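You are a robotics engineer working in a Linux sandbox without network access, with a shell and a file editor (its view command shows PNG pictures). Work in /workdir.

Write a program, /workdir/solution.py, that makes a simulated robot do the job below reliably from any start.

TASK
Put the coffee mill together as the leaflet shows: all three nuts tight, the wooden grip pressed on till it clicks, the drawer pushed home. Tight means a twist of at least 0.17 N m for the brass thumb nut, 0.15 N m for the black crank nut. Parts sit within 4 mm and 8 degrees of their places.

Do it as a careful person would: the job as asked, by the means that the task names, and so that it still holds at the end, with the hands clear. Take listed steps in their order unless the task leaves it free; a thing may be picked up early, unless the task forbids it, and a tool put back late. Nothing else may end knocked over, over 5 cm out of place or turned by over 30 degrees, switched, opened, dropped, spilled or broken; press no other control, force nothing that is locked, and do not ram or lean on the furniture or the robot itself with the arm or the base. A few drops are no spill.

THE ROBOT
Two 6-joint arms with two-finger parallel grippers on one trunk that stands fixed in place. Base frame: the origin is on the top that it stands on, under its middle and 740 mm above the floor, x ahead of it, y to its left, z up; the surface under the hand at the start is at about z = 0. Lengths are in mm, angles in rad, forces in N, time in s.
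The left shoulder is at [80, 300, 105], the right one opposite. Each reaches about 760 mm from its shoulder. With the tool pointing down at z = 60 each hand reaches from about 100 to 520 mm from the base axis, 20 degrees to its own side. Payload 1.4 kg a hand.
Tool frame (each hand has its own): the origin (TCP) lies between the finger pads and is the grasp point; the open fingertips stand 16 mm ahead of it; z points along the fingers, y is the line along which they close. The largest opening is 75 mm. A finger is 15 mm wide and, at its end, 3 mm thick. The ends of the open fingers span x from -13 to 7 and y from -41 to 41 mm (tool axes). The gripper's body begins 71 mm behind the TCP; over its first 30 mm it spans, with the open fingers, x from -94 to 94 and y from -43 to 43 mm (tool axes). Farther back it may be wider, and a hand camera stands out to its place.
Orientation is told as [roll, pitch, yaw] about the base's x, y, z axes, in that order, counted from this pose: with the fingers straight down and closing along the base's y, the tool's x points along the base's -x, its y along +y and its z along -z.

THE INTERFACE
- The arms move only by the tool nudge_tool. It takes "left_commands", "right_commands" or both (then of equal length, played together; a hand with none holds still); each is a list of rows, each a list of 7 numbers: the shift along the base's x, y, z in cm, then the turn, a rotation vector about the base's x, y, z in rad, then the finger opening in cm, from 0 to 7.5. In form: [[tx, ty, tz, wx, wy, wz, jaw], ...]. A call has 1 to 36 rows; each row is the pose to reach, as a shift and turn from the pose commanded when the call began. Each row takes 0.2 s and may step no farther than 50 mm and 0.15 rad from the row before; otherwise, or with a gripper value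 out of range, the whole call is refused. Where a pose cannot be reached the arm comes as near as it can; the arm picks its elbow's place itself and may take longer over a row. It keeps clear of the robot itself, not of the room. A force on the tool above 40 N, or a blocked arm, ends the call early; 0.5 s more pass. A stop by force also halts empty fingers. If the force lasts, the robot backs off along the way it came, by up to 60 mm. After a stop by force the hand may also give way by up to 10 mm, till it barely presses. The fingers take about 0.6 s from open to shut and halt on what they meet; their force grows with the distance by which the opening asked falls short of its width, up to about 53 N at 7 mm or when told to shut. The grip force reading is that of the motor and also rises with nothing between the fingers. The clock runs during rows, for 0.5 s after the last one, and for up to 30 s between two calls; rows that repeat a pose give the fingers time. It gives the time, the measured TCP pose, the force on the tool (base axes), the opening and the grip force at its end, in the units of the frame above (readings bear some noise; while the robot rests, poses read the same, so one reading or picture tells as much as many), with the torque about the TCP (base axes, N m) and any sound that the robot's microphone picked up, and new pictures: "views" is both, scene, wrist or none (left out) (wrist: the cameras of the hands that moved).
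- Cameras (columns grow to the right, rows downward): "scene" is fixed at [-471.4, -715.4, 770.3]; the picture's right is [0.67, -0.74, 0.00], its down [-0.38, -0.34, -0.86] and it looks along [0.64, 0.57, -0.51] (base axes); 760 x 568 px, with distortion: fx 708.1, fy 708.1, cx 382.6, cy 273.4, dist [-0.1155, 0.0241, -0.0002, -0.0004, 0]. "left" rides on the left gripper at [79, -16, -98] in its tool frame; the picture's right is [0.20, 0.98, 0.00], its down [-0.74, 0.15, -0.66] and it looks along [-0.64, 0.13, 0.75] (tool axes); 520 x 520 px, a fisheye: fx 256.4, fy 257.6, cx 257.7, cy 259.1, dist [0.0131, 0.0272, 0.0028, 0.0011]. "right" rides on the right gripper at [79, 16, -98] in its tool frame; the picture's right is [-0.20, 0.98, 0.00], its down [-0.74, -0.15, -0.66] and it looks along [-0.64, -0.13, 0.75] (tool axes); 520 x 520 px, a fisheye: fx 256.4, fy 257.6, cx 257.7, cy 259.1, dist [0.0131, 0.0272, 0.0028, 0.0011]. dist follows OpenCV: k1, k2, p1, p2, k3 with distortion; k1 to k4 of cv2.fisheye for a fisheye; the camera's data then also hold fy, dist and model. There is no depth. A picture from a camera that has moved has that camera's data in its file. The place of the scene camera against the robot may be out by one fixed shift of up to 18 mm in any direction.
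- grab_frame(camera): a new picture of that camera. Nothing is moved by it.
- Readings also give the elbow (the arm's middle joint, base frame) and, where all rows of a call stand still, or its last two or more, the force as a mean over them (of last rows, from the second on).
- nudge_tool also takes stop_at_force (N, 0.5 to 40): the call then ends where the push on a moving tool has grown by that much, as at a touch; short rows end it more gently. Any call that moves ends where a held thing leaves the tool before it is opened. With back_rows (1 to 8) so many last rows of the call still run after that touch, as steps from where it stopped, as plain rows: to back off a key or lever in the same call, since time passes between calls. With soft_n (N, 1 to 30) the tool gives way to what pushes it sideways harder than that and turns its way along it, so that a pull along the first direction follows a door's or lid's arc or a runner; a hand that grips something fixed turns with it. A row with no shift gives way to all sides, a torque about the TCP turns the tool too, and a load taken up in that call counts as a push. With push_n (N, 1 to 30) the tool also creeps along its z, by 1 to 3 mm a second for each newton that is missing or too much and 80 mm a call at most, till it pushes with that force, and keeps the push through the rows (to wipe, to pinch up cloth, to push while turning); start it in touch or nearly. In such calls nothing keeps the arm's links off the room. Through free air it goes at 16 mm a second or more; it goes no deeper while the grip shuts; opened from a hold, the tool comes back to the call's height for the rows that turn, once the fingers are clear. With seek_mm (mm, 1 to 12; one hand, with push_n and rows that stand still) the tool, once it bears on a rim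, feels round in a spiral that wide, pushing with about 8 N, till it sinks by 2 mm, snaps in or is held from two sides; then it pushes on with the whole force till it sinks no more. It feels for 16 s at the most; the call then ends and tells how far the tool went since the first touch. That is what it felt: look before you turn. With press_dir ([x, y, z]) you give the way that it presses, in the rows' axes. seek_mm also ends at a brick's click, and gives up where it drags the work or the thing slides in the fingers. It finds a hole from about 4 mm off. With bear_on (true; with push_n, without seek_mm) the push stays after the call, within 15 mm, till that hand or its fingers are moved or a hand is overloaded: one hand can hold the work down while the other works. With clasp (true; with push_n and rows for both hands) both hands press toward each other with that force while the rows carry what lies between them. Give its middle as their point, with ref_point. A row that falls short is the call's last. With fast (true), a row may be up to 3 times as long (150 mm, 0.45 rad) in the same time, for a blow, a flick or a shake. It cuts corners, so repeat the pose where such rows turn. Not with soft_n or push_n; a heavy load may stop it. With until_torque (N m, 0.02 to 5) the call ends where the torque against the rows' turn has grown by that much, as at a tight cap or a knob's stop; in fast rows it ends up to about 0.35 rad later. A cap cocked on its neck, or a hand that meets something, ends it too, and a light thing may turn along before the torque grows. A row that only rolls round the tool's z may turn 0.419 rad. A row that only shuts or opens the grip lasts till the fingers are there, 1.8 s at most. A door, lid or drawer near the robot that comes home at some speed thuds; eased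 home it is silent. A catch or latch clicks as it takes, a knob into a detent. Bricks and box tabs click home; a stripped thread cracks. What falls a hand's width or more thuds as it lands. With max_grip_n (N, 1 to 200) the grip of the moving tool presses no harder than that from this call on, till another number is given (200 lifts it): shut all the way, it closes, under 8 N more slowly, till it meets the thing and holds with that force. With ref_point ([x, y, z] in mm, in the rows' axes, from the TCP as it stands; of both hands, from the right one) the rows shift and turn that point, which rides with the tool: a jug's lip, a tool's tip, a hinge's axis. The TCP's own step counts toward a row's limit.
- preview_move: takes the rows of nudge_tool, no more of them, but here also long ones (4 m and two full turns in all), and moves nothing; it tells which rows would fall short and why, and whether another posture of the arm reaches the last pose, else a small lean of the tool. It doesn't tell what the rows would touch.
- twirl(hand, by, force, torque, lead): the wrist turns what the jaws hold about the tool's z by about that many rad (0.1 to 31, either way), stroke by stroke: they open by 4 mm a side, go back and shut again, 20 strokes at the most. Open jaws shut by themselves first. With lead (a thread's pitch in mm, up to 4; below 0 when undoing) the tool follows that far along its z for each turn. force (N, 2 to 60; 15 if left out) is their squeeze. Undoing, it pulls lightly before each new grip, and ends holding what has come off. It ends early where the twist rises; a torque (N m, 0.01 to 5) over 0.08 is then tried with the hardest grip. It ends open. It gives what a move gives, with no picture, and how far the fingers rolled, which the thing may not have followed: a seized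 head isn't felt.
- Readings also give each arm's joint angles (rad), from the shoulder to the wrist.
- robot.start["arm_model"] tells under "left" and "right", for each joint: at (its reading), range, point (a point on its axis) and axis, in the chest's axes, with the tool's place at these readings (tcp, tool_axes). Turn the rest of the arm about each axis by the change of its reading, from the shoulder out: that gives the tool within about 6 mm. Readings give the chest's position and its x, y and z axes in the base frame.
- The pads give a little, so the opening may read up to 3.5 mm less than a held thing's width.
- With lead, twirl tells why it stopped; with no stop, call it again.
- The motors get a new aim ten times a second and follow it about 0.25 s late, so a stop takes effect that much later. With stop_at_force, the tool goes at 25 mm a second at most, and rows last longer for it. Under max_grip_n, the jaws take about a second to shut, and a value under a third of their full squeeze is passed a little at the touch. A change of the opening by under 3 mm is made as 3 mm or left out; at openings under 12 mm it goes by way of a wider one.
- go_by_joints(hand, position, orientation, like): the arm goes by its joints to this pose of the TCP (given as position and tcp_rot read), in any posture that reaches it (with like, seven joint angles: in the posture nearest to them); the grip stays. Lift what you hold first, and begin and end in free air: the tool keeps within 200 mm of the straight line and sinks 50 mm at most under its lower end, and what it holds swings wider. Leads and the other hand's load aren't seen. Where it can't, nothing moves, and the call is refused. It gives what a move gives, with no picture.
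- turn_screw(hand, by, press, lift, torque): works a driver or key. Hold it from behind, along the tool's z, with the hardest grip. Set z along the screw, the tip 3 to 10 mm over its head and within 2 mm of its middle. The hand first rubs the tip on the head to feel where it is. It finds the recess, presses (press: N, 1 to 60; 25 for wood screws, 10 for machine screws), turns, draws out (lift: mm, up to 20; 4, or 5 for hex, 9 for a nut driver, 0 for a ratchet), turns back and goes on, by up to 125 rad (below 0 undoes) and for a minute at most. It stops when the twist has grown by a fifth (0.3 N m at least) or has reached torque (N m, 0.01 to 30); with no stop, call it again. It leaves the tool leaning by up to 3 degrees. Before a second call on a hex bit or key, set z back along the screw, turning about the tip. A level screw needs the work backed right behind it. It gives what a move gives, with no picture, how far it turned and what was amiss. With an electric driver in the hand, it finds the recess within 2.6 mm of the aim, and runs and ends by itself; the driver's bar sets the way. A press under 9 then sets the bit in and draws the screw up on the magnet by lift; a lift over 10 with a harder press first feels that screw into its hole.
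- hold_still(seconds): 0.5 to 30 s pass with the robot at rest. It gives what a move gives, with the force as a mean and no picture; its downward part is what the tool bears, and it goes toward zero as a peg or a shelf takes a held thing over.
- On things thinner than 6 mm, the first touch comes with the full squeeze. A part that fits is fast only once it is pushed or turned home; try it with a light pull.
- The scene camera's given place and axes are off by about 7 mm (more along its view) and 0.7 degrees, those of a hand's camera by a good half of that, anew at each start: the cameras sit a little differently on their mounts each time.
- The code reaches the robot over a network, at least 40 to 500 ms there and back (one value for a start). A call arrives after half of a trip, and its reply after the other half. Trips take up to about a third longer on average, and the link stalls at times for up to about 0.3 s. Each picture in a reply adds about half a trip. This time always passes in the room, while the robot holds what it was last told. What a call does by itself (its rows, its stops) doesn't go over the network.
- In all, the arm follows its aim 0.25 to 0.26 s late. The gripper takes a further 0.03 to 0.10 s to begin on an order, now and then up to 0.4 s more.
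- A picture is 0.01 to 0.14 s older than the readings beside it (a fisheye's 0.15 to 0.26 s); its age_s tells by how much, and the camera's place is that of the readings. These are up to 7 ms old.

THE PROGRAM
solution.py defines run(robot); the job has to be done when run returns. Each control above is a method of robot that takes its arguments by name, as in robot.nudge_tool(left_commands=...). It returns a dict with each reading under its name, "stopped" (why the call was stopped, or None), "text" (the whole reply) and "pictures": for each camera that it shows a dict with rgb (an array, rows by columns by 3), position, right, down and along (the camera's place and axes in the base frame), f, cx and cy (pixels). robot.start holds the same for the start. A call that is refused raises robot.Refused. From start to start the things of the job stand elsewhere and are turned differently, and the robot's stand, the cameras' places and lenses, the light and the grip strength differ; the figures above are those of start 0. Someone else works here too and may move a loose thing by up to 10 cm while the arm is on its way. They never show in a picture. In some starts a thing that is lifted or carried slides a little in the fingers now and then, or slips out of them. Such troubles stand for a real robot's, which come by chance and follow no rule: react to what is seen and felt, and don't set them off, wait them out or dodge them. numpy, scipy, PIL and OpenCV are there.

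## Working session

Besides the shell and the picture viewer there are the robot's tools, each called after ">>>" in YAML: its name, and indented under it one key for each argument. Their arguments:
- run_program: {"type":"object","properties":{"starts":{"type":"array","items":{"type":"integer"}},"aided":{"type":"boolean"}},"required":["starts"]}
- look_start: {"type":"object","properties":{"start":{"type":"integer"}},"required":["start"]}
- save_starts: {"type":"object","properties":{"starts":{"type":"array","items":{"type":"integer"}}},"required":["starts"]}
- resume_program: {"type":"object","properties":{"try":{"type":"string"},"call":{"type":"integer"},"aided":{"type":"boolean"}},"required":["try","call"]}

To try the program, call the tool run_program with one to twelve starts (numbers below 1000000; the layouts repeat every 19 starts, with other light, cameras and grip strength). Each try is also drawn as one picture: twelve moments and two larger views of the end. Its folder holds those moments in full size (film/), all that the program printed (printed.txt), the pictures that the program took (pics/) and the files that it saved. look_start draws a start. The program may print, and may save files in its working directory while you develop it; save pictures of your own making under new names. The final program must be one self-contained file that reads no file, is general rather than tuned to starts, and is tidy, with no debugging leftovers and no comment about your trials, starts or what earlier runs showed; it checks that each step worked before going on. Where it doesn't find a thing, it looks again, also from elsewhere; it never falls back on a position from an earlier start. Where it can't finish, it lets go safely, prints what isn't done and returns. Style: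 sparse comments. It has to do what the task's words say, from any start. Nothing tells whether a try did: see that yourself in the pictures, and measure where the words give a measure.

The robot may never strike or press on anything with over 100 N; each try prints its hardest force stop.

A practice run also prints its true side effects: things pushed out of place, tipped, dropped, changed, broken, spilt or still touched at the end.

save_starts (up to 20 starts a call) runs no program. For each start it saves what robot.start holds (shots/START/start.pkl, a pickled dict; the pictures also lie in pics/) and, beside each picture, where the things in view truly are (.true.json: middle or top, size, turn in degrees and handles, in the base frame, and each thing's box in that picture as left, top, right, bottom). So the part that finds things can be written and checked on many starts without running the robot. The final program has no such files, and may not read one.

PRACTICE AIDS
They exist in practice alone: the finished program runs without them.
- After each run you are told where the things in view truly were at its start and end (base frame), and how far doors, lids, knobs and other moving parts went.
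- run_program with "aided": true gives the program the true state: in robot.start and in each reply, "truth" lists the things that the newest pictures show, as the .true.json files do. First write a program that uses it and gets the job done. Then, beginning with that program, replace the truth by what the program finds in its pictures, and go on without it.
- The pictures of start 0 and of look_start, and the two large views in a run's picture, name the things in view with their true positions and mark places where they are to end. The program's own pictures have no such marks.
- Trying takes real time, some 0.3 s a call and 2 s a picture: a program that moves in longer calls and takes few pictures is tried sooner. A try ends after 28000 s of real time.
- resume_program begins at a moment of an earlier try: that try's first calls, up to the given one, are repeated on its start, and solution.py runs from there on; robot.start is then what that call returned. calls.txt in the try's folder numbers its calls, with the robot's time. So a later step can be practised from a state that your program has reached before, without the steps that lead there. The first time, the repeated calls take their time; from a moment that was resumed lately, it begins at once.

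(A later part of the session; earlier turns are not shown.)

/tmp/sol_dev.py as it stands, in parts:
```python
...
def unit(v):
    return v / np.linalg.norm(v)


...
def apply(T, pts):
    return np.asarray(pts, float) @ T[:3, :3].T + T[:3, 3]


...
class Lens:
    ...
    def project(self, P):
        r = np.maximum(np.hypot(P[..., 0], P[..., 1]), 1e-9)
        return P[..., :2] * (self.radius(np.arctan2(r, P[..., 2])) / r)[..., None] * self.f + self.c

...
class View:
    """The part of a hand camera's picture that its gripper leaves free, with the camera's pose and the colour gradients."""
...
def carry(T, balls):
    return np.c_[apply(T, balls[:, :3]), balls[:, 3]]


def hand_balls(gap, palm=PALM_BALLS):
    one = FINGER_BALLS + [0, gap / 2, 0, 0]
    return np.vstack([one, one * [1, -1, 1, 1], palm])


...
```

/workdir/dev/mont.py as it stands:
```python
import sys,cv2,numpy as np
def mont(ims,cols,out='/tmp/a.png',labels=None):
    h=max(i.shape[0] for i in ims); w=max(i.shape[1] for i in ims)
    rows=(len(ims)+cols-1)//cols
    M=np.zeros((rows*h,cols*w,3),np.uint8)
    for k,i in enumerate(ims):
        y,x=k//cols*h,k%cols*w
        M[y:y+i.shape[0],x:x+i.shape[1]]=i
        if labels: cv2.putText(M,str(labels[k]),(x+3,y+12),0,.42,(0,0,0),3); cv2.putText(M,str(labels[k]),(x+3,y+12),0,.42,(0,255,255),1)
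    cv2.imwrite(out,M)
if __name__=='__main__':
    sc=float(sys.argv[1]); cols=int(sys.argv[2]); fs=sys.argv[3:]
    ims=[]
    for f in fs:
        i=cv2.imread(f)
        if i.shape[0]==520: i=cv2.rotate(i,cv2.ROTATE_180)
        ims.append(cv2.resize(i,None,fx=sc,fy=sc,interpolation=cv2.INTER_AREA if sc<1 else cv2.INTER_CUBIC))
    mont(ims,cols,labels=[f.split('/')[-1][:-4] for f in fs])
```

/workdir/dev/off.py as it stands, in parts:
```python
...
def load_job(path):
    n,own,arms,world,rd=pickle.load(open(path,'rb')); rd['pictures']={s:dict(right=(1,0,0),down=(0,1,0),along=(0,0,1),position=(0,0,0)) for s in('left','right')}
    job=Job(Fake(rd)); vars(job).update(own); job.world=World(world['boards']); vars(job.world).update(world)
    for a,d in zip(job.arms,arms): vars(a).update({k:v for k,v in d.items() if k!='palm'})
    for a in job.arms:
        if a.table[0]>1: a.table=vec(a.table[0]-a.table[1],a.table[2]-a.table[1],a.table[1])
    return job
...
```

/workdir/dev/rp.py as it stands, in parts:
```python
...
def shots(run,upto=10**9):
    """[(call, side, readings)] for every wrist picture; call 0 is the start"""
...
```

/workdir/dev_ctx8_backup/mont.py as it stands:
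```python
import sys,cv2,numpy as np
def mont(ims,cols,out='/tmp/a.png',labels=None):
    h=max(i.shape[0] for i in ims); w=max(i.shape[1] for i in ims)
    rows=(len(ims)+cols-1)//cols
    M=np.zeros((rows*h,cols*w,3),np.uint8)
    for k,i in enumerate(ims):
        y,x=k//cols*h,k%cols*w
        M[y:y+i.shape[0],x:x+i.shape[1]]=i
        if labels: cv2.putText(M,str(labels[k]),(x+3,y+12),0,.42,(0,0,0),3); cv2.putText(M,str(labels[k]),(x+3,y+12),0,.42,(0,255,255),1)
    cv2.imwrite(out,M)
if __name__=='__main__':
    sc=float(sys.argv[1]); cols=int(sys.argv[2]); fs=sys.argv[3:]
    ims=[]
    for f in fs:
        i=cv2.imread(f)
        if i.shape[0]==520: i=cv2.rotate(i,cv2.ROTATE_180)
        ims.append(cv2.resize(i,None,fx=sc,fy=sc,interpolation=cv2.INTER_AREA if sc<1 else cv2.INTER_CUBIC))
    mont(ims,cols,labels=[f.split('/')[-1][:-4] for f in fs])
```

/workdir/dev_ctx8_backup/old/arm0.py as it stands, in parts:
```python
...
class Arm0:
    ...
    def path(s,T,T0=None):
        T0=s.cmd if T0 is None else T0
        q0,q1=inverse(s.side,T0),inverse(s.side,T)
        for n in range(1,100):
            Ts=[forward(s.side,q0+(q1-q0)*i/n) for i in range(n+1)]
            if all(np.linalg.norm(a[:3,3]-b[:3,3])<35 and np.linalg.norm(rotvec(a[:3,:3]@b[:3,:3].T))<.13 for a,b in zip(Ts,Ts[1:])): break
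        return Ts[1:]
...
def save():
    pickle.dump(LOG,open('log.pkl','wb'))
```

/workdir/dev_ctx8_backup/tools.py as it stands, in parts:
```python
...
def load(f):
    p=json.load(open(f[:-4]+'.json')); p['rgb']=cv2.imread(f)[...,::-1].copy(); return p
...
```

```bash
cd /workdir/dev; cat world.py parts.py; ls /workdir/runs/045_start134/pics
```

```text
class World:
    """Where the things are."""

    def __init__(self, boards):
        self.boards = sorted(boards, key=lambda T: T[1, 3])
        self.things, self.fitted, self.perched = {}, {}, set()
        self.home, self.bases = None, BASES
        self.cup = self.boards[1] @ pose(p=(5, -50, BOARD))

    def region(self):
        return (40, self.boards[0][1, 3] - 330), (540, self.boards[1][1, 3] + 230)

    def holders(self, name):
        return dict(spindle=[self.cup], washer=[self.boards[0] @ pose(p=(85, 0, 16))]).get(name, [])

    def without(self, name):
        other = World(self.boards)
        other.things, other.home = {n: T for n, T in self.things.items() if n != name}, self.home
        return other

    def fixed(self):
        """The table and the boards come first."""
        return [block(-400, 1000, -900, 900, -60, 0), *(item for T in self.boards for item in placed(BULK['board'], T)),
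                post(60, 0, 100), (pose(ry(-0.336), (-88, 0, 340)), vec(32, 32, 280), -1), *placed(BULK['pegs'], self.boards[0]),
                *placed(BULK['cup'], self.boards[1] @ pose(p=(5, -50, 0))), *self.bases]

    def bulk(self, *without):
        return [item for name, T in self.things.items() if name not in without for item in placed(BULK[kind(name)], T)]

    def taken(self, name):
        bases = [post(75, 0, 200, *shoulder(side)[:2]) for side in ('left', 'right')]
        cup = [] if name == 'spindle' else placed(BULK['cup'], self.boards[1] @ pose(p=(5, -50, 0)))
        return Obstacles(self.bulk(name) + bases + cup + [post(70, 0, 300, 0, 0)])

    def support(self, P):
        height = np.zeros(P.shape[:-1])
        for T in self.boards:
            height[(np.abs(apply(inv(T), P)[..., :2]) < [124, 104]).all(-1)] = BOARD
        if self.home is not None:
            height[(np.abs(apply(inv(self.things['body']), P)[..., :2]) < 62).all(-1)] = TOP
        return np.where((np.abs(apply(inv(self.boards[0]), P)[..., :2] - [85, 0]) < [5, 12]).all(-1), 16, height)

    def leeway(self, name, T):
        """How far a thing found near T may be off it; it may lean where the ground under it is uneven."""
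        under = self.support(apply(T, SHAPES[name].corners))
        if name == 'crank' or T[2, 3] > TOP + 3 or np.ptp(under) > 0 and name not in ('body', 'leaflet', 'washer'):
            return vec(5, 5, 3, 0.15, 0.15, 0.15)
        return vec(5, 5, 0.8, 0.03, 0.03, 0.15) * (1 if SHAPES[name].radius < 70 else vec(3, 3, 1, 0.2, 0.2, 1))

    def grounded(self, name, T):
        """T, lifted out of the ground if it is sunk in a little."""
        corners = apply(T, SHAPES[kind(name)].corners)
        sunk = self.support(corners) - corners[:, 2]
        return shifted(T, UP * sunk[sunk < 3.5].max(initial=0))

    def set_down(self, name, T):
        """Notes where a loose thing lies; a round one gets its y axis level."""
        if not LOOKS[kind(name)][2]:
            T = pose(rz(np.arctan2(T[1, 2], T[0, 2])) @ ry(tilt_of(T)), T[:3, 3])
        self.things[name] = self.grounded(name, T)

    def put_mill(self, T):
        self.things['body'] = T
        for name, seat in self.fitted.items():
            self.things[name] = T @ seat

    def mark_fitted(self, name, T):
        self.fitted[name], self.things[name] = inv(self.things['body']) @ T, T

    def turn_crank(self, angle, keep=0.0):
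        """Notes a turn of the crank, and keeps only a share of its lean and shift off the spindle."""
        seat = self.fitted['crank']
        level = pose(rz(heading_of(seat)) @ ry(0.02), UP * SEATS['crank'].height)
        step = pose(rz(angle)) @ moved(level, keep * change(level, seat)) @ inv(seat)
        for name in {'crank', 'grip'} & set(self.fitted):
            self.mark_fitted(name, self.things['body'] @ step @ self.fitted[name])

    def update(self, poses):
        self.put_mill(poses['body'])
        for name, T in poses.items():
            if name in self.fitted:
                self.mark_fitted(name, T)
            else:
                self.things[name] = T

    def shows(self, name):
        return dict(ring='hopper', bush='cover', washer='cap').get(name) not in self.fitted
def loft(*sections):
    corners = [[(x, y, z) for x in (far, near) for y in (inner, outer)] for z, far, near, inner, outer in sections]
    return Shape(*(Hull(a + b) for a, b in zip(corners, corners[1:])))


def stepped(bore, neck, step, radius, height):
    return Shape(Lathe([(bore, 0), (neck, 0), (neck, step), (radius, step), (radius, height), (bore, height)]))


FINGER = loft((13.5, -2.05, 7.87, -0.59, 2.27), (10.8, -7.0, 6.96, -0.43, 3.37), (-11.85, -29.2, 6.96, 0.89, 7.38),
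              (-54.1, -66.1, 6.96, 3.36, 24.9), (-62.0, -74.1, 6.96, 3.82, 24.9))
STUDS = [vec(47, 47, 0), vec(-47, -47, 0)]
TOP = 83.9
BOARD = 8.0

SHAPES = dict(
    board=Shape(box(-120, 120, -100, 100, 0, BOARD)),
    leaflet=Shape(Hull([(x, y + d, z) for x in (-210, 210) for y, z in ((-96.5, 0), (37, 265)) for d in (0, 3)]),
                  box(-210, 210, -95, 96.5, 0, 2)),
    dish=Shape(Lathe([(0, 0), (18, 0), (26, 20), (23.5, 20), (17, 4), (0, 4)]),
               Lathe([(17.5 * np.sin(a), 22 - 17.5 * np.cos(a)) for a in np.linspace(0, np.pi, 13)])),
    body=Shape(
        box(-66.7, 66.7, -66.7, 66.7, 0, 11.9), box(-57.2, -29.2, -57.2, 57.2, 11, 73.4),
        box(29.2, 57.2, -57.2, 57.2, 11, 73.4), box(-56, 56, -56.6, 56.6, 50.6, 73.4), box(-56, 56, 49, 56.6, 11, 72),
        box(-64.9, 64.9, -64.9, 64.9, 72.4, TOP), tube(23.1, 25.7, TOP, 87.6), tube(15.2, 15.25, TOP, TOP + 0.05),
        *(tube(0, 2.85, TOP - 1, 96, s) for s in STUDS)),
    ring=Shape(Lathe([(14.6, 0), (21.7, 0), (21.7, 16), (18.3, 16)])),
    spindle=Shape(
        Lathe([(0, 0), (3, 0), (3, 13.8), (5, 13.8), (13.2, 23), (13.2, 24), (5.4, 42.2), (4.9, 42.2), (4.9, 88.3), (0, 88.3)]),
        box(-3.25, 3.25, -3.25, 3.25, 87.3, 98.5), tube(0, 2.9, 97.5, 110.2)),
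    cup=Shape(tube(14.8, 17.9, BOARD, 33)),
    hopper=Shape(
        Lathe([(26.8, 0), (29.75, 0), (29.75, 16.8), (24.15, 21.7), (29.2, 34.8), (30.4, 52.1), (27.65, 52.1),
               (26.7, 34.8), (18.3, 21.7), (26.8, 15.8)]), tube(8.35, 11.8, 46, 50.1),
        *(s for g in (-1, 1) for s in (box(g * 28, g * 60.5, -8.8, 8.8, 0.6, 4.7), box(g * 11, g * 28.6, -2.8, 2.8, 46, 49.3),
                                       tube(3.6, 10.9, 0.6, 4.7, (g * 66.5, 0, 0))))),
    nut=stepped(3.1, 7.15, 7.1, 12.2, 18.5),
    bush=stepped(5.1, 7.95, 8.65, 11.95, 16.5),
    cover=Shape(Lathe([(12.8, 0), (30.4, 0), (30.4, 3.25), (17.7, 3.25), (17.7, 12.6), (12.8, 12.6)])),
    crank=Shape(
        box(-10, -3.25, -10, 10, 0, 12.2), box(3.25, 10, -10, 10, 0, 12.2), box(-10, 10, -10, -3.25, 0, 12.2),
        box(-10, 10, 3.25, 10, 0, 12.2), box(9, 81, -5.7, 5.7, 4.5, 9), tube(0, 8.9, 4.1, 11, (85.2, 0, 0)),
        tube(0, 3.95, 10, 28.2, (85.2, 0, 0))),
    washer=Shape(tube(4.2, 10.75, 0, 2.8)),
    cap=Shape(Lathe([(0, 12), (3.1, 12), (3.1, 0), (7.8, 0), (7.8, 10.8), (14, 10.8), (14, 19.9), (12.6, 21.6),
                     (9.3, 23.1), (0, 23.6)])),
    grip=Shape(Lathe([(0, 18), (4.4, 18), (4.4, 0), (8.75, 0), (9.6, 6.5), (13.2, 17), (14.4, 24.5), (13.6, 29.5),
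                      (11.3, 33), (7.5, 35.2), (0, 35.8)])),
    drawer=Shape(
        box(-27.7, -24.4, -1, 95.5, 0.5, 36.8), box(24.4, 27.7, -1, 95.5, 0.5, 36.8), box(-27.7, 27.7, 92.2, 95.5, 0.5, 36.8),
        box(-27.7, 27.7, -1, 2.5, 0.5, 36.8), box(-27.7, 27.7, -1, 95.5, 0.5, 3.8), box(-37.7, 37.7, -7.1, 0, 0, 45.75),
        Lathe([(0, 0), (3, 0), (3, 11.7), (8.75, 11.7), (8.75, 19.5), (0, 19.5)], (0, -7.1, 22.5), rx(np.pi / 2))))


def block(x0, x1, y0, y1, z0, z1):
    return pose(p=((x0 + x1) / 2, (y0 + y1) / 2, (z0 + z1) / 2)), vec(x1 - x0, y1 - y0, z1 - z0) / 2, -1


def post(radius, z0, z1, x=0, y=0, bore=None):
    wall = radius if bore is None else (radius - bore) / 2
    return pose(p=(x, y, (z0 + z1) / 2)), vec(wall, 1e3, (z1 - z0) / 2), radius - wall


BULK = dict(
    board=[block(-120, 120, -100, 100, 0, BOARD)],
    leaflet=[(pose(rx(-0.467), (0, -27, 132)), vec(212, 5, 150), -1), block(-210, 210, -97, 97, 0, 3)],
    dish=[post(27, 0, 21), post(18, 0, 40)],
    pegs=[post(5, 0, 20, -85, 55), block(45, 55, 47, 73, 0, 13), block(80, 90, -16, 16, 0, 16)],
    body=[block(-67.5, 67.5, -67.5, 67.5, 0, 12), block(-58, 58, -58, 58, 0, TOP), block(-65, 65, -65, 65, 72, TOP),
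          post(26, TOP, 88), *(post(3, TOP, 97, *s[:2]) for s in STUDS)],
    ring=[post(22, 0, 16)], spindle=[post(13.5, 0, 35), post(5, 0, 88), post(4, 0, 111)], cup=[post(18, 0, 33)],
    hopper=[post(30.5, 0, 49.5), post(30.5, 40, 52, bore=27.5), block(-77.5, 77.5, -10, 10, 0, 5)],
    nut=[post(7.5, 0, 8), post(12.5, 7, 19)], bush=[post(8, 0, 9), post(12, 8.5, 17)],
    cover=[post(30.5, 0, 3.5), post(18, 0, 13)],
    crank=[block(-10, 10, -10, 10, 0, 12), block(0, 85, -6, 6, 4, 9), post(9, 4, 11, 85), post(4, 4, 29, 85)],
    washer=[post(11, 0, 3)], cap=[post(8, 0, 11), post(14, 11, 24)], grip=[post(10, 0, 10), post(14.5, 10, 36)],
    drawer=[block(-28, -24, 0, 96, 0, 37), block(24, 28, 0, 96, 0, 37), block(-28, 28, 20, 96, 0, 37), block(-28, 28, 0, 96, 0, 4),
            block(-38, 38, -7, 0, 0, 46), block(-3, 3, -19, 0, 19, 25.5), block(-9, 9, -26.6, -18.8, 13, 31.3),
            block(-38, -30, -7, 5, 30, 47), block(30, 38, -7, 5, 30, 47)])

# Each part's seat on the mill: its height; and above that, where the part is clear of the mill,
# where it has to be lined up, and where it is let go.
Seat = namedtuple('Seat', 'height way gates short')
SEATS = dict(
    ring=Seat(83.9, 4, [4], 0), spindle=Seat(62, 38, [9], 0), hopper=Seat(83.5, 89, [44, 23, 12], 0), nut=Seat(88.7, 8, [8.3], 5.8),
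    bush=Seat(125.8, 47, [47, 25, 9.5], 3), cover=Seat(135.6, 37, [6.5], 0), crank=Seat(150.3, 22, [22], 10),
    washer=Seat(162.5, 10, [10], 3.5), cap=Seat(165.2, 8, [7.8], 5.2), grip=Seat(11, 17, [17], 8), drawer=Seat(12, 93, [93], 40))
CRANK_ARM = 85.2

LABELS = dict(ring='ring burr', spindle='spindle', hopper='hopper', nut='thumb nut', bush='bush', cover='cover', crank='crank',
              washer='washer', cap='crank nut', grip='wooden grip', drawer='drawer', body='mill', dish='dish')


def kind(name):
    return name.rstrip('12')


@lru_cache(None)
def load_balls(name):
    """Small balls along a carried thing's edges."""
    shape = SHAPES[name]
    P = np.vstack([shape.corners, shape.all_edges(vec(0, 0, 900), 6)[0]])
    P = P[np.unique(np.rint(P / (6 + shape.radius / 8)), axis=0, return_index=True)[1]]
    return np.c_[P, np.full(len(P), 1.5)]


def placed(bulk, T):
    return [(T @ U, half, round_) for U, half, round_ in bulk]


class Obstacles:
    """Blocks, posts and tubes, with the clearance that they leave to a set of balls."""

    def __init__(self, items):
        self.items = list(items)
        frames = np.array([inv(U) for U, _, _ in self.items])
        self.R, self.t = frames[:, :3, :3], frames[:, :3, 3]
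        self.half = np.array([h for _, h, _ in self.items])
        self.round = np.array([r for _, _, r in self.items])

    def distances(self, P, pick=slice(None)):
        L = np.abs(P @ self.R[pick].transpose(0, 2, 1) + self.t[pick, None])
        radius = self.round[pick]
        k = radius >= 0
        L[k, :, 0] = np.abs(np.hypot(L[k, :, 0], L[k, :, 1]) - radius[k, None])
        L -= self.half[pick, None]
        return np.linalg.norm(np.maximum(L, 0), axis=2) + np.minimum(L.max(2), 0)

    def clearance(self, balls, enough=40.0):
        low, high = balls[:, :3].min(0), balls[:, :3].max(0)
        reach = np.linalg.norm(high - low) / 2 + balls[:, 3].max() + enough
        near = self.distances(((low + high) / 2)[None])[:, 0] < reach
        return (self.distances(balls[:, :3], near) - balls[:, 3]).min(initial=enough)
147_left.json
147_left.png
147_scene.json
147_scene.png
```

```bash
cd /workdir/runs/045_start134; python ../../dev/mont.py 1 2 pics/147_scene.png pics/147_left.png; ls . film; cat printed.txt | tail -30
```

```text
.:
calls.txt
film
film.png
pics
printed.txt
solution.py

film:
00_0s.png
01_17s.png
02_38s.png
03_55s.png
04_102s.png
05_131s.png
06_168s.png
07_199s.png
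08_242s.png
09_303s.png
10_384s.png
11_416s.png
0 [365.7, 238.9, 29.0] [0.019, 0.768, 1.447] [-0.6, 0.4, 1.0] [0.05, 0.04, -0.05] None None
1 [366.7, 238.3, 28.2] [0.016, 0.766, 1.444] [-1.2, -0.3, 0.9] [0.03, 0.01, -0.01] None None
2 [366.3, 236.9, 26.9] [0.016, 0.766, 1.445] [0.6, 0.1, 1.3] [0.04, 0.05, -0.05] None None
3 [366.3, 236.5, 26.5] [0.016, 0.768, 1.444] [-0.6, 3.3, 7.4] [0.85, -0.32, 0.23] None None
4 [366.4, 235.9, 26.0] [0.014, 0.767, 1.443] [2.5, 6.7, 13.3] [1.44, -0.17, -0.12] None None
5 [366.4, 235.7, 25.6] [0.014, 0.767, 1.443] [2.5, 8.9, 13.9] [1.73, -0.09, -0.26] None None
6 [366.0, 235.3, 24.7] [0.018, 0.763, 1.447] [0.9, 11.1, 19.1] [2.19, -0.36, 0.02] None None
[-0.241, 0.546, 0.0, 1.887, 1.058, 0.878, 1.072]
```

View /tmp/a.png

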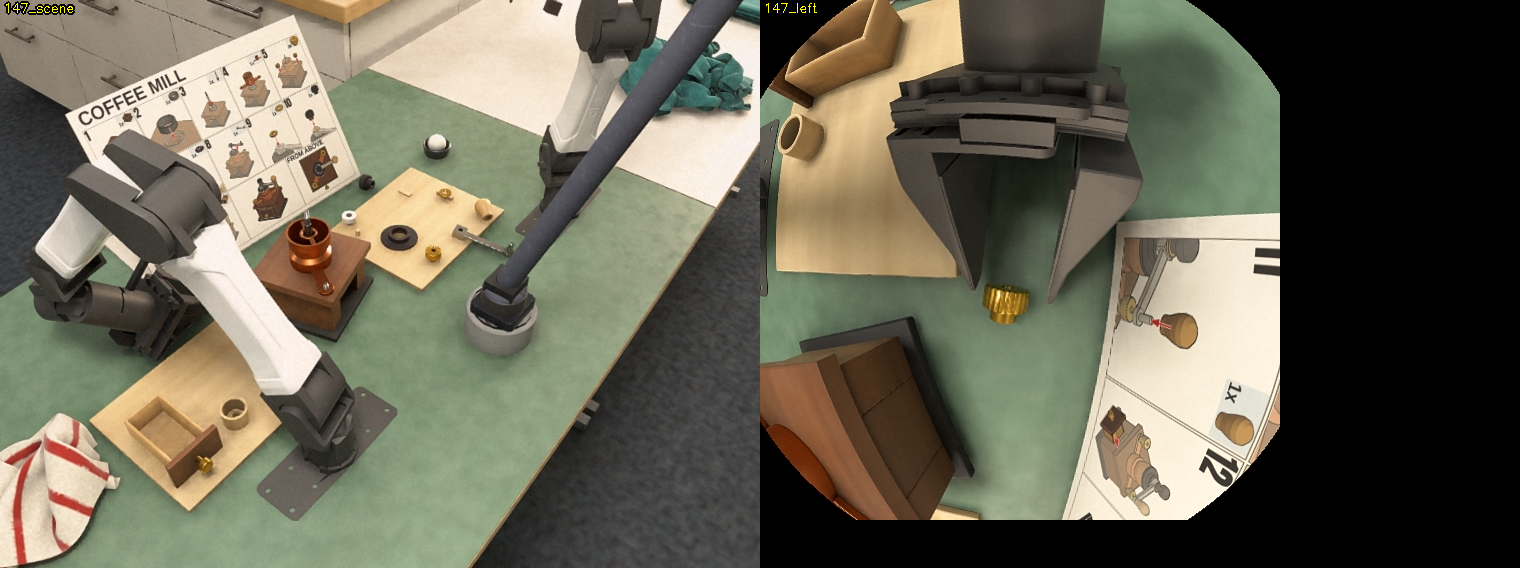

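```bash
cd /workdir/runs/045_start134; python -c "
from PIL import Image
im=Image.open('pics/147_scene.png').crop((10,220,290,420)).resize((1400,1000),Image.LANCZOS)
import numpy as np
a=np.array(im).astype(float); a=255*(a/255)**0.55
Image.fromarray(a.astype('uint8')).save('/tmp/a.png')"; cat /workdir/dev/t45.py; cat /workdir/dev/rp.py; cat /workdir/dev/off.py | head -60
```

```text
"""what the model says at a stop: t45 RUN call"""
from off import *
run='../runs/'+sys.argv[1]; call=int(sys.argv[2])
job=load_job(sorted(f for f in glob.glob(run+'/state_*trouble.pkl') if int(f.split('state_')[1][:4])>=call)[0]); w=job.world
M=[m for m in pickle.load(open(run+'/moves.pkl','rb')) if m[0]==call][-1]; arm=job.arms[M[1]=='left']
for tag,q in (('stop',M[4]),('goal',M[2][-1])):
    T=arm.real(q); B=hand_balls(arm.gap,arm.palm); P=carry(T,B); print(tag,T[:3,3],'z',T[:3,2],'x',T[:3,0])
    groups=dict(table=w.fixed()[:1],b0=w.fixed()[1:2],b1=w.fixed()[2:3],rest=w.fixed()[3:],**{n:placed(BULK[kind(n)],U) for n,U in w.things.items()})
    for n,it in groups.items():
        d=(Obstacles(it).distances(P[:,:3])-P[:,3]).min(0); k=d.argmin()
        if d[k]<16: print('   ',n,'%.1f'%d[k],B[k].round(),P[k,:3].round())
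print([T[:3,3] for T in w.boards])
"""replays of a run folder's pictures"""
from off import *
import re,ast
def shots(run,upto=10**9):
    """[(call, side, readings)] for every wrist picture; call 0 is the start"""
    files=sorted(f for f in glob.glob(run+'/pics/*.json') if 'true' not in f and 'scene' not in f); files.sort(key=lambda f:int(os.path.basename(f).split('_')[0]))
    calls=[(int(l.split()[0]),l.split()[2],float(re.search(r'\] ([\d.]+) (None|stopped|[a-z])',l.split("'views'")[1])[1])) for l in open(run+'/trace.txt') if "'views': 'wrist'" in l]
    calls=[(0,'left',75.),(0,'right',75.)]+calls
    Q={m[0]:m[4] for m in pickle.load(open(run+'/moves.pkl','rb'))}; mount={}; out=[]
    for (c,side,gap),f in zip(calls,files):
        assert side in f,(c,side,f)
        if c in Q and side not in mount: mount[side]=inv(forward(side,Q[c]))@camera_pose(json.load(open(f)))
    for (c,side,gap),f in zip(calls,files):
        if c>upto: break
        out.append((c,side,Lazy(f,side,gap,mount[side])))
    return out
class Lazy:
    def __init__(s,*a): s.a=a
    def __call__(s):
        f,side,gap,mount=s.a; d=json.load(open(f)); d['rgb']=cv2.imread(f[:-5]+'.png')[...,::-1]; T=camera_pose(d)@inv(mount)
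        U,_,V=np.linalg.svd(T[:3,:3]); R=U@V
        return {'pictures':{side:d},side+'_position':T[:3,3],side+'_tcp_rot':Rotation.from_matrix(R@DOWN).as_euler('xyz'),side+'_finger_gap':gap}
def start_job(run,upto=23):
    S=shots(run,upto); a,b=S[0][2](),S[1][2](); start={**a,**b,'pictures':{**a['pictures'],**b['pictures']}}
    job=Job(Fake(start)); job.views=[]
    def sweep(arm):
        out=[]
        for c,side,r in S:
            if side==arm.side and c<=22: job.readings.update(r()); out.append(arm.view())
        job.views+=out; return out
    job.sweep=sweep; job.sweeps=1; job.face_drawer=lambda v:0
    return job
def view_at(job,run,call,tag='obs'):
    """the picture of a call with the camera pose that the run fitted"""
    c,side,r=[s for s in shots(run,call)][-1]; arm=job.arms[side=='left']; job.readings.update(r())
    _,q,gap,C,mount,things,held=pickle.load(open(f'{run}/o{call:04d}_{tag}.pkl','rb'))
    v=arm.view(); v.C=C; v.mask_hand(mount,gap); v.balance(arm.table); v.things=things; arm.mount=mount
    arm.drift=np.eye(4); arm.drift=C@inv(mount)@inv(arm.tool)
    return v
import json,pickle,glob,sys,os,time
D=os.path.dirname(os.path.abspath(__file__))
MODULES=[m for m in open(D+'/modules.txt').read().split() if os.path.exists(f'{D}/{m}.py')]
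for _m in MODULES: exec(compile(open(f"{D}/{_m}.py").read().replace("#D self.rgb","self.rgb").replace("#D note(","note(" if os.environ.get("NOTE") else "#D note("),f'{D}/{_m}.py','exec'))
from mont import mont
np.set_printoptions(precision=2,suppress=True,linewidth=170)
cv2.setNumThreads(1)
LOGS={int(f.split('start')[1].split('/')[0])%19:f for f in glob.glob(D+'/../runs/00[789]_start*/log.pkl')}
KIND={'coffee mill body':'body','ring burr':'ring','burr spindle':'spindle','copper hopper':'hopper','spindle bush':'bush','hopper cover':'cover','mill crank':'crank','brass washer':'washer','grounds drawer':'drawer','brass thumb nut':'nut','black crank nut':'cap','wooden crank grip':'grip','burr board':'burr board','crank board':'crank board','coffee mill leaflet':'leaflet','small ball dish':'dish'}
class Fake:
    Refused=ValueError
    def __init__(s,start): s.start=start
def truths(replies):
    out={}
    for r in replies:
        for t in r.get('truth',[]):
            if t['name'] in KIND and not any(np.hypot(*(np.array(u['centre'])-t['centre'])[:2])<8 for u in out.get(KIND[t['name']],[])): out.setdefault(KIND[t['name']],[]).append(t)
    return out
def draw(view,objs,centre=None,half=None,size=520,gamma=1):
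    C=view.C; Ts=[(s,inv(C)@T) for s,T in objs]
    if centre is None: c=vec(view.rgb.shape[1]/2,view.rgb.shape[0]/2); hp=c[0]
    else:
        c=view.lens.project(apply(inv(C),centre)); hp=half*view.lens.f[0]/np.linalg.norm(centre-C[:3,3])
    k=-size/2/hp
    A=np.array([[k,0,size/2-k*c[0]],[0,k,size/2-k*c[1]]])
    im=cv2.warpAffine((255*np.clip(view.rgb[...,::-1]/255,0,1)**gamma).astype(np.uint8),A,(size,size),flags=cv2.INTER_CUBIC)
    w=2 if abs(k)>2.5 else 1
    for s,T in Ts:
        l=view.outline(s,T,Ts)
        for (u,v),kd in zip(l.uv@A[:,:2].T+A[:,2],l.kind):
            if 0<=u<size-1 and 0<=v<size-1: im[int(v):int(v)+w,int(u):int(u)+w]=(255,0,255) if kd==2 else (255,255,0)
    return im
def tidy(name,T):
    return T if LOOKS[kind(name)][2] else pose(rz(np.arctan2(T[1, 2], T[0, 2])) @ ry(tilt_of(T)), T[:3, 3])
def note(*a): print(*a)
def load_job(path):
    n,own,arms,world,rd=pickle.load(open(path,'rb')); rd['pictures']={s:dict(right=(1,0,0),down=(0,1,0),along=(0,0,1),position=(0,0,0)) for s in('left','right')}
    job=Job(Fake(rd)); vars(job).update(own); job.world=World(world['boards']); vars(job.world).update(world)
    for a,d in zip(job.arms,arms): vars(a).update({k:v for k,v in d.items() if k!='palm'})
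    for a in job.arms:
        if a.table[0]>1: a.table=vec(a.table[0]-a.table[1],a.table[2]-a.table[1],a.table[1])
    return job
def load_view(job,run,pic,pk):
    """pic: pics/NNN_side (no ext), pk: oNNNN_tag.pkl"""
    d=json.load(open(f'{run}/pics/{pic}.json')); d['rgb']=cv2.imread(f'{run}/pics/{pic}.png')[...,::-1]
    side,q,gap,C,mount,things,held=pickle.load(open(f'{run}/{pk}','rb')); v=View(d,C); v.arm=job.arms[side=='left']; v.q,v.gap=q,gap
    v.mask_hand(mount,gap); v.balance(v.arm.table); v.things=things
    return v
```

View /tmp/a.png

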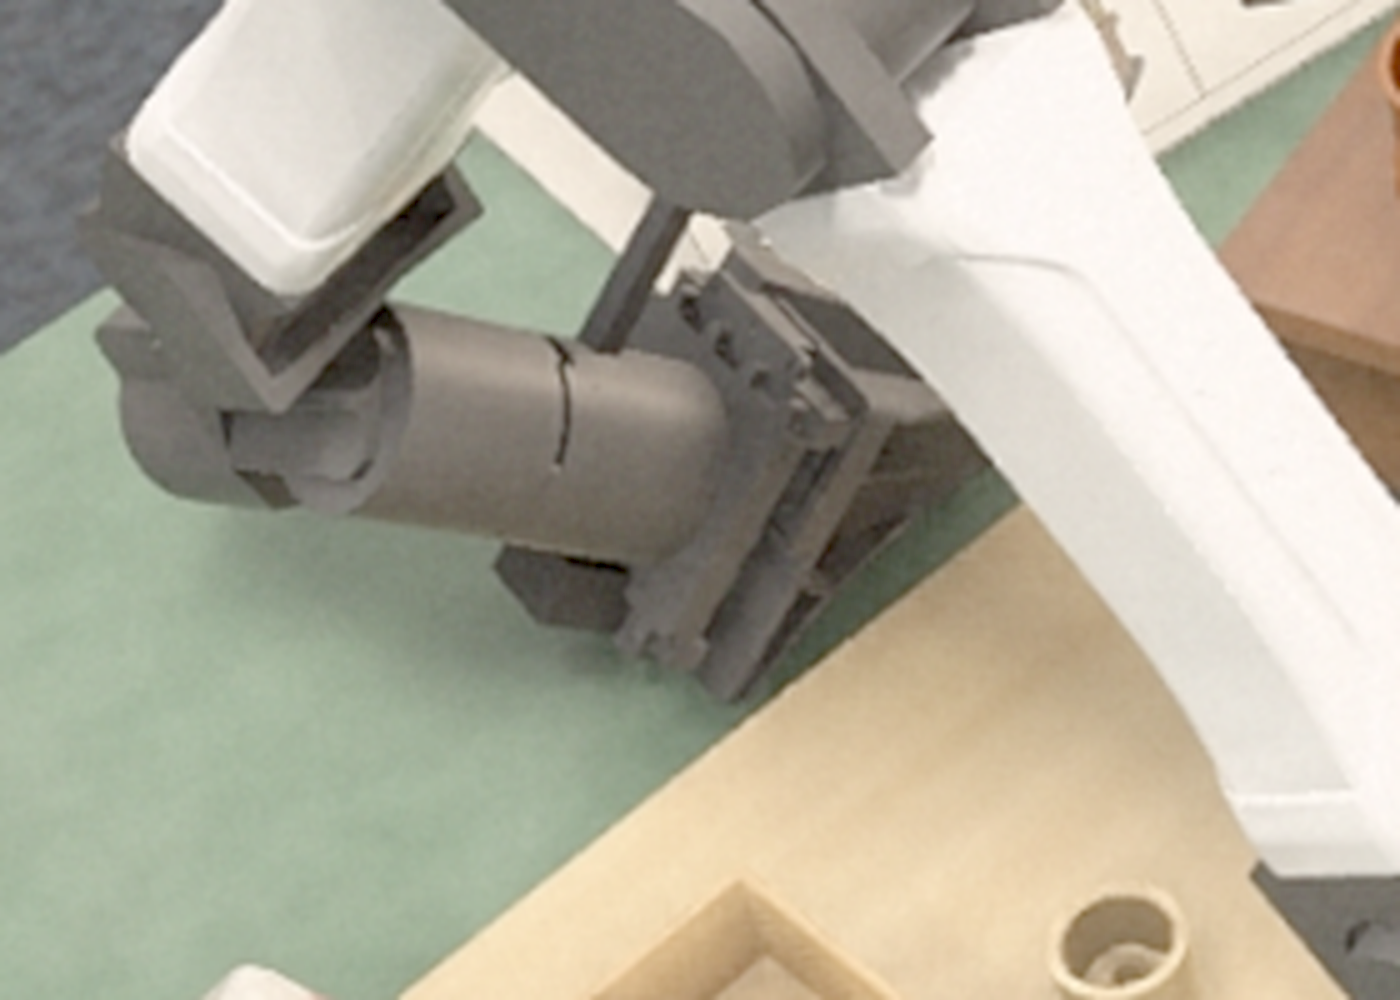

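```bash
cd /workdir/dev; cat > t46.py <<'E'
"""overlay of the other hand's ball model: t46 RUN call..."""
from rp import *
run='../runs/'+sys.argv[1]
job=load_job(sorted(glob.glob(run+'/state_*step1.pkl'))[0])
S={c:(side,r) for c,side,r in shots(run)}
ims=[]
for call in map(int,sys.argv[2:]):
    side,q,gap,C,mount,things,held=pickle.load(open(f'{run}/o{call:04d}_obs.pkl','rb'))
    prev=max(c for c in S if c<call and S[c][0]!=side and os.path.exists(f'{run}/o{c:04d}_obs.pkl'))
    s2,q2,gap2,C2,mount2,_,_=pickle.load(open(f'{run}/o{prev:04d}_obs.pkl','rb'))
    T=C2@inv(mount2); arm=job.arms[s2=='left']
    d=S[call][1]()['pictures'][side]; v=View(d,C)
    im=cv2.resize((255*(d['rgb'][...,::-1]/255)**0.55).astype('uint8'),None,fx=2,fy=2,interpolation=cv2.INTER_CUBIC)
    for b in carry(inv(C)@T,hand_balls(gap2,arm.palm)):
        if b[3]<8: continue
        n=unit(b[:3]); a=unit(np.cross(n,[0,1,0.1])); c=np.cross(n,a)
        P=b[:3]+b[3]*np.array([np.cos(t)*a+np.sin(t)*c for t in np.linspace(0,6.28,40)])
        uv=v.lens.project(P)*2+.5
        for u,w in uv.astype(int):
            if 0<=u<1040 and 0<=w<1040: im[w,u]=(0,255,255)
    print(call,prev,side,'eye in tool',apply(inv(T),C[:3,3]))
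    ims.append(im[::-1,::-1])
cv2.imwrite('/tmp/a.png',np.hstack(ims))
E
grep -n "watch" ../runs/044_start145/log.txt | head -20
```

```text
31:[30] watch right [ -84.76 -198.74   -2.32] [ 0.71 -0.18 -0.69]
54:[46] watch right [ -87.09 -199.68   -2.81] [ 0.73 -0.22 -0.65]
82:[65] watch right [ 127.52 -165.68  -51.97] [ 1.    0.06 -0.01]
113:[89] watch right [  -1.69 -215.75   -1.23] [ 0.73  0.07 -0.68]
209:[203] watch right [  55.82 -250.83   69.2 ] [ 0.77  0.34 -0.54]
280:[312] watch right [  23.21 -174.14   -1.13] [-0.2   0.08 -0.98]
390:[376] watch right [ -85.81 -194.05  -53.56] [ 0.89 -0.24 -0.39]
427:[400] watch right [ 128.69 -164.72  -50.13] [ 0.79  0.53 -0.31]
484:[442] watch right [  22.43 -212.57   -1.18] [ 0.89  0.22 -0.39]
616:[617] watch left [-203.51   69.62   -0.6 ] [ 0.47  0.79 -0.4 ]
703:[704] watch right [ 164.07 -196.24   68.44] [ 0.43 -0.25 -0.87]
```

```bash
cd /workdir/dev; ./py t46.py 044_start145 31 47
```

```text
31 30 left eye in tool [-104.34  118.02   32.99]
47 46 left eye in tool [-112.57  124.16   39.81]
```

View /tmp/a.png

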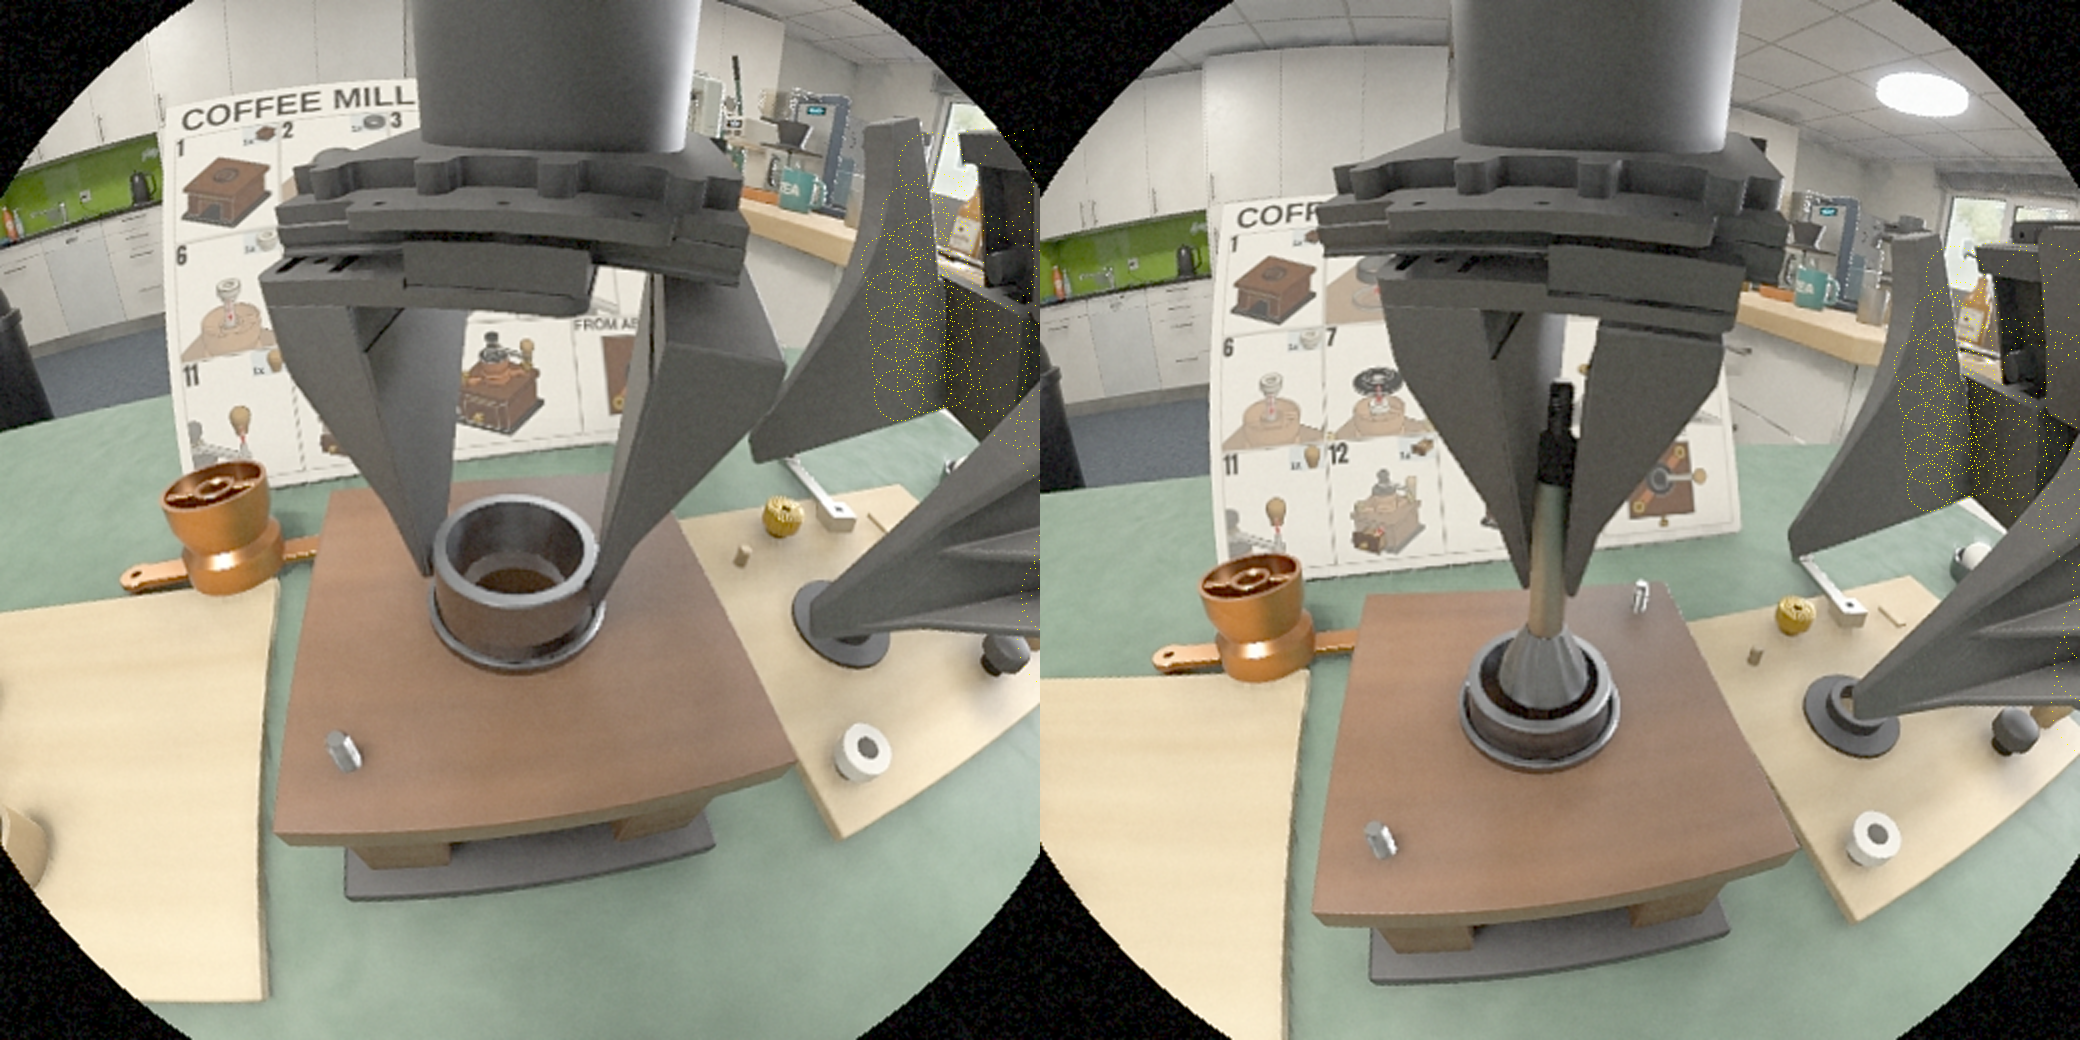

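```bash
cd /workdir/dev; cat x4.py; cat dev.py; cat build.py; ls ../runs/044_start134/state*; tail -5 ../runs/044_start134/calls.txt | cut -c1-200
```

```text
def run(robot):
    import re
    T0 = read_pose(robot.start, 'left')
    def row(T, jaw=0):
        x = change(T0, T); return [*map(float, x[:3] / 10), *map(float, x[3:]), jaw]
    out = open('probe.txt', 'w')
    def probe(tag, R, a, b):
        r = robot.preview_move(left_commands=[row(pose(R, (250, 180, 130))), row(pose(R, a)), row(pose(R, b))])
        m = re.search(r'row (\d): (.*?); short by ([\d.]+) mm and ([\d.]+)', r['text'])
        print(tag, a, b, m and (m.group(1), m.group(2), m.group(4), np.round(np.array(b) - unit(np.subtract(b, a)) * float(m.group(3)))), file=out, flush=True)
    for z in (18, 35, 50, 62, 72, 82, 92, 105):
        probe('x', hand_frame(-np.pi / 2), (200, 208, z), (60, 208, z))
    for z in (18, 35, 50, 62, 72, 82, 92, 105):
        probe('y', hand_frame(0), (85, 120, z), (85, 240, z))
    for y in (190, 200, 230, 260, 300):
        probe('x90', hand_frame(-np.pi / 2), (200, y, 18), (60, y, 18))
        probe('x0', hand_frame(0), (260, y, 18), (60, y, 18))
        probe('x-t', hand_frame(0, -0.3), (260, y, 18), (60, y, 18))
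        probe('x180', hand_frame(-2.0), (200, y, 18), (60, y, 18))
    for x in (30, 60, 100, 110, 120):
        probe('y', hand_frame(0), (x, 130, 18), (x, 240, 18))
        probe('y-90', hand_frame(-np.pi/2), (x, 110, 18), (x, 240, 18))
import pickle, base64, time, traceback, zlib
np.set_printoptions(precision=2, suppress=True, linewidth=200)
_calls = [0]; _shown = [0]; _log = open('log.txt', 'w'); _truth = {}
def _fmt(a):
    if isinstance(a, list): return '[' + ' '.join(map(_fmt, a)) + ']'
    if isinstance(a, (float, np.floating)): return '%.2f' % a
    if isinstance(a, tuple): return '(' + ' '.join(map(_fmt, a)) + ')'
    if isinstance(a, np.ndarray) and a.shape == (6,) and a.dtype == float and np.abs(a[3:]).max() < 3.2: return '%s%s' % (a[:3], np.degrees(a[3:]).round(1))
    return str(a)
def note(*a):
    print('[%d]' % _calls[0], *map(_fmt, a), file=_log, flush=True)
_USUAL = {'stopped', 'pictures', 'truth', 'text', 'clock', 'chest position', 'chest axes'} | {a + '_' + b for a in ('left', 'right') for b in ('position', 'tcp_rot', 'contact_force', 'torque', 'finger_gap', 'gripper_force', 'joint angles', 'elbow')}
class Spy:
    def __init__(s, robot): s.robot, s.start, s.Refused = robot, robot.start, robot.Refused; s.f = open('trace.txt', 'w')
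    def __getattr__(s, name):
        def call(**kw):
            _calls[0] += 1
            r = getattr(s.robot, name)(**kw)
            side = kw.get('hand') or ('left' if 'left_commands' in kw else 'right')
            rows = kw.get(side + '_commands')
            print(_calls[0], name, side, rows and (len(rows), np.round(rows[-1], 2).tolist()), {k: v for k, v in kw.items() if 'commands' not in k},
                  *(r.get(side + '_' + k) for k in ('position', 'contact_force', 'torque', 'finger_gap')), r.get('stopped'),
                  {k: v for k, v in r.items() if k not in _USUAL and 'mean' not in k and 'joints allow' not in k}, file=s.f, flush=True)
            s.last = r
            return r
        return call
def show(view, things, tag, centre=None, half=None, size=480):
    Ts = [(SHAPES[kind(n)], inv(view.C) @ T) for n, T in things.items()]
    name = list(things)[-1]
    if centre is None: centre, half = middle(name, things[name]), SHAPES[kind(name)].radius + 22
    c = view.pixels(centre); k = -size / 2 / (half * view.lens.f[0] / np.linalg.norm(centre - view.C[:3, 3]))
    A = np.array([[k, 0, size / 2 - k * c[0]], [0, k, size / 2 - k * c[1]]])
    im = cv2.warpAffine(view.rgb[..., ::-1].astype(np.uint8), A, (size, size), flags=cv2.INTER_CUBIC)
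    for s, T in Ts:
        l = view.outline(s, T, Ts)
        for (u, v), kd in zip(l.uv @ A[:, :2].T + A[:, 2], l.kind):
            if 0 <= u < size - 1 and 0 <= v < size - 1: im[int(v):int(v) + 2, int(u):int(u) + 2] = (255, 0, 255) if kd == 2 else (255, 255, 0)
    cv2.imwrite('o%04d_%s_%s.png' % (_calls[0], tag, name), im)
    pickle.dump((view.arm.side, view.q, view.gap, view.C, view.arm.mount, things, view.arm.held), open('o%04d_%s.pkl' % (_calls[0], tag), 'wb'))
def _strip(d, *no): return {k: v for k, v in d.items() if k not in no}
def checkpoint(job, tag):
    state = (_calls[0], _strip(vars(job), 'robot', 'readings', 'arms', 'world'), [_strip(vars(a), 'robot', 'readings', 'reply', 'seen', 'neighbours') for a in job.arms], job.world and vars(job.world), _strip(job.readings, 'pictures'))
    open('state_%04d_%s.pkl' % (_calls[0], tag), 'wb').write(pickle.dumps(state)); note('---- checkpoint', tag); pickle.dump(_moves, open('moves.pkl', 'wb'))
_job = []; _troubles = []; _moves = []
def resumed(job):
    _job.append(job)
    job.robot = Spy(job.robot)
    for a in job.arms: a.robot = job.robot
    if STATE:
        _calls[0], own, arms, world, _ = pickle.loads(zlib.decompress(base64.b64decode(STATE)))
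        vars(job).update(own); job.world = World(world['boards']); vars(job.world).update(world)
        for a, d in zip(job.arms, arms): vars(a).update(_strip(d, 'palm', 'reply')); a.table = a.table if a.table[0] < 1 else vec(a.table[0] - a.table[1], a.table[2] - a.table[1], a.table[1])
    return job
_run = run
def run(robot):
    try: _run(robot); print(_calls[0], 'calls;', _troubles); checkpoint(_job[0], 'end')
    except Exception:
        note(traceback.format_exc()); checkpoint(_job[0], 'crash'); print(''.join(traceback.format_exc().splitlines(True)[-6:]))
def truth(job, word):
    return [(t['centre'], t['foot_top_z'], t['yaw'], t['tilt'], {k: v for k, v in t.items() if k not in ('name', 'centre', 'foot_top_z', 'yaw', 'tilt', 'size', 'box')}) for t in job.robot.last.get('truth', []) if word in t['name']]

TRUE = dict(ring='ring burr', spindle='burr spindle', hopper='copper hopper', nut='thumb', bush='bush', cover='cover', crank='mill crank', washer='washer', cap='black crank', grip='grip', drawer='drawer')
"""build.py final | dev [state.pkl] [extra.py]"""
import sys,re,os,base64,zlib
D=os.path.dirname(os.path.abspath(__file__)); a=sys.argv[1:]
parts=[open(f'{D}/{m}.py').read().strip('\n') for m in open(D+'/modules.txt').read().split()]
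src='\n\n\n'.join(parts)+'\n'
if a[0]=='final': src=re.sub(r'(?m)^ *#D .*\n','',src)
else:
    st=[x for x in a if x.endswith('.pkl')]; ex=[x for x in a if x.endswith('.py')]
    src=src.replace('#D ','')+'\nSTATE=%r\n'%(base64.b64encode(zlib.compress(open(st[0],'rb').read())) if st else None)+open(D+'/dev.py').read()+''.join('\n'+open(x).read() for x in ex)
    if st: print('resume',st[0].split('/')[-2],int(st[0].split('state_')[1][:4]))
open(D+'/../solution.py','w').write(src); compile(src,'solution.py','exec'); print(len(src.splitlines()),'lines')
../runs/044_start134/state_0000_step0.pkl
../runs/044_start134/state_0022_step1.pkl
../runs/044_start134/state_0037_step2.pkl
../runs/044_start134/state_0053_step3.pkl
../runs/044_start134/state_0079_step4.pkl
../runs/044_start134/state_0110_trouble.pkl
../runs/044_start134/state_0117_trouble.pkl
../runs/044_start134/state_0124_trouble.pkl
../runs/044_start134/state_0131_trouble.pkl
../runs/044_start134/state_0138_trouble.pkl
../runs/044_start134/state_0145_trouble.pkl
../runs/044_start134/state_0147_end.pkl
143 564.6 s nudge_tool
144 566.5 s nudge_tool
145 568.2 s nudge_tool
146 570.3 s nudge_tool
147 574.8 s nudge_tool
```

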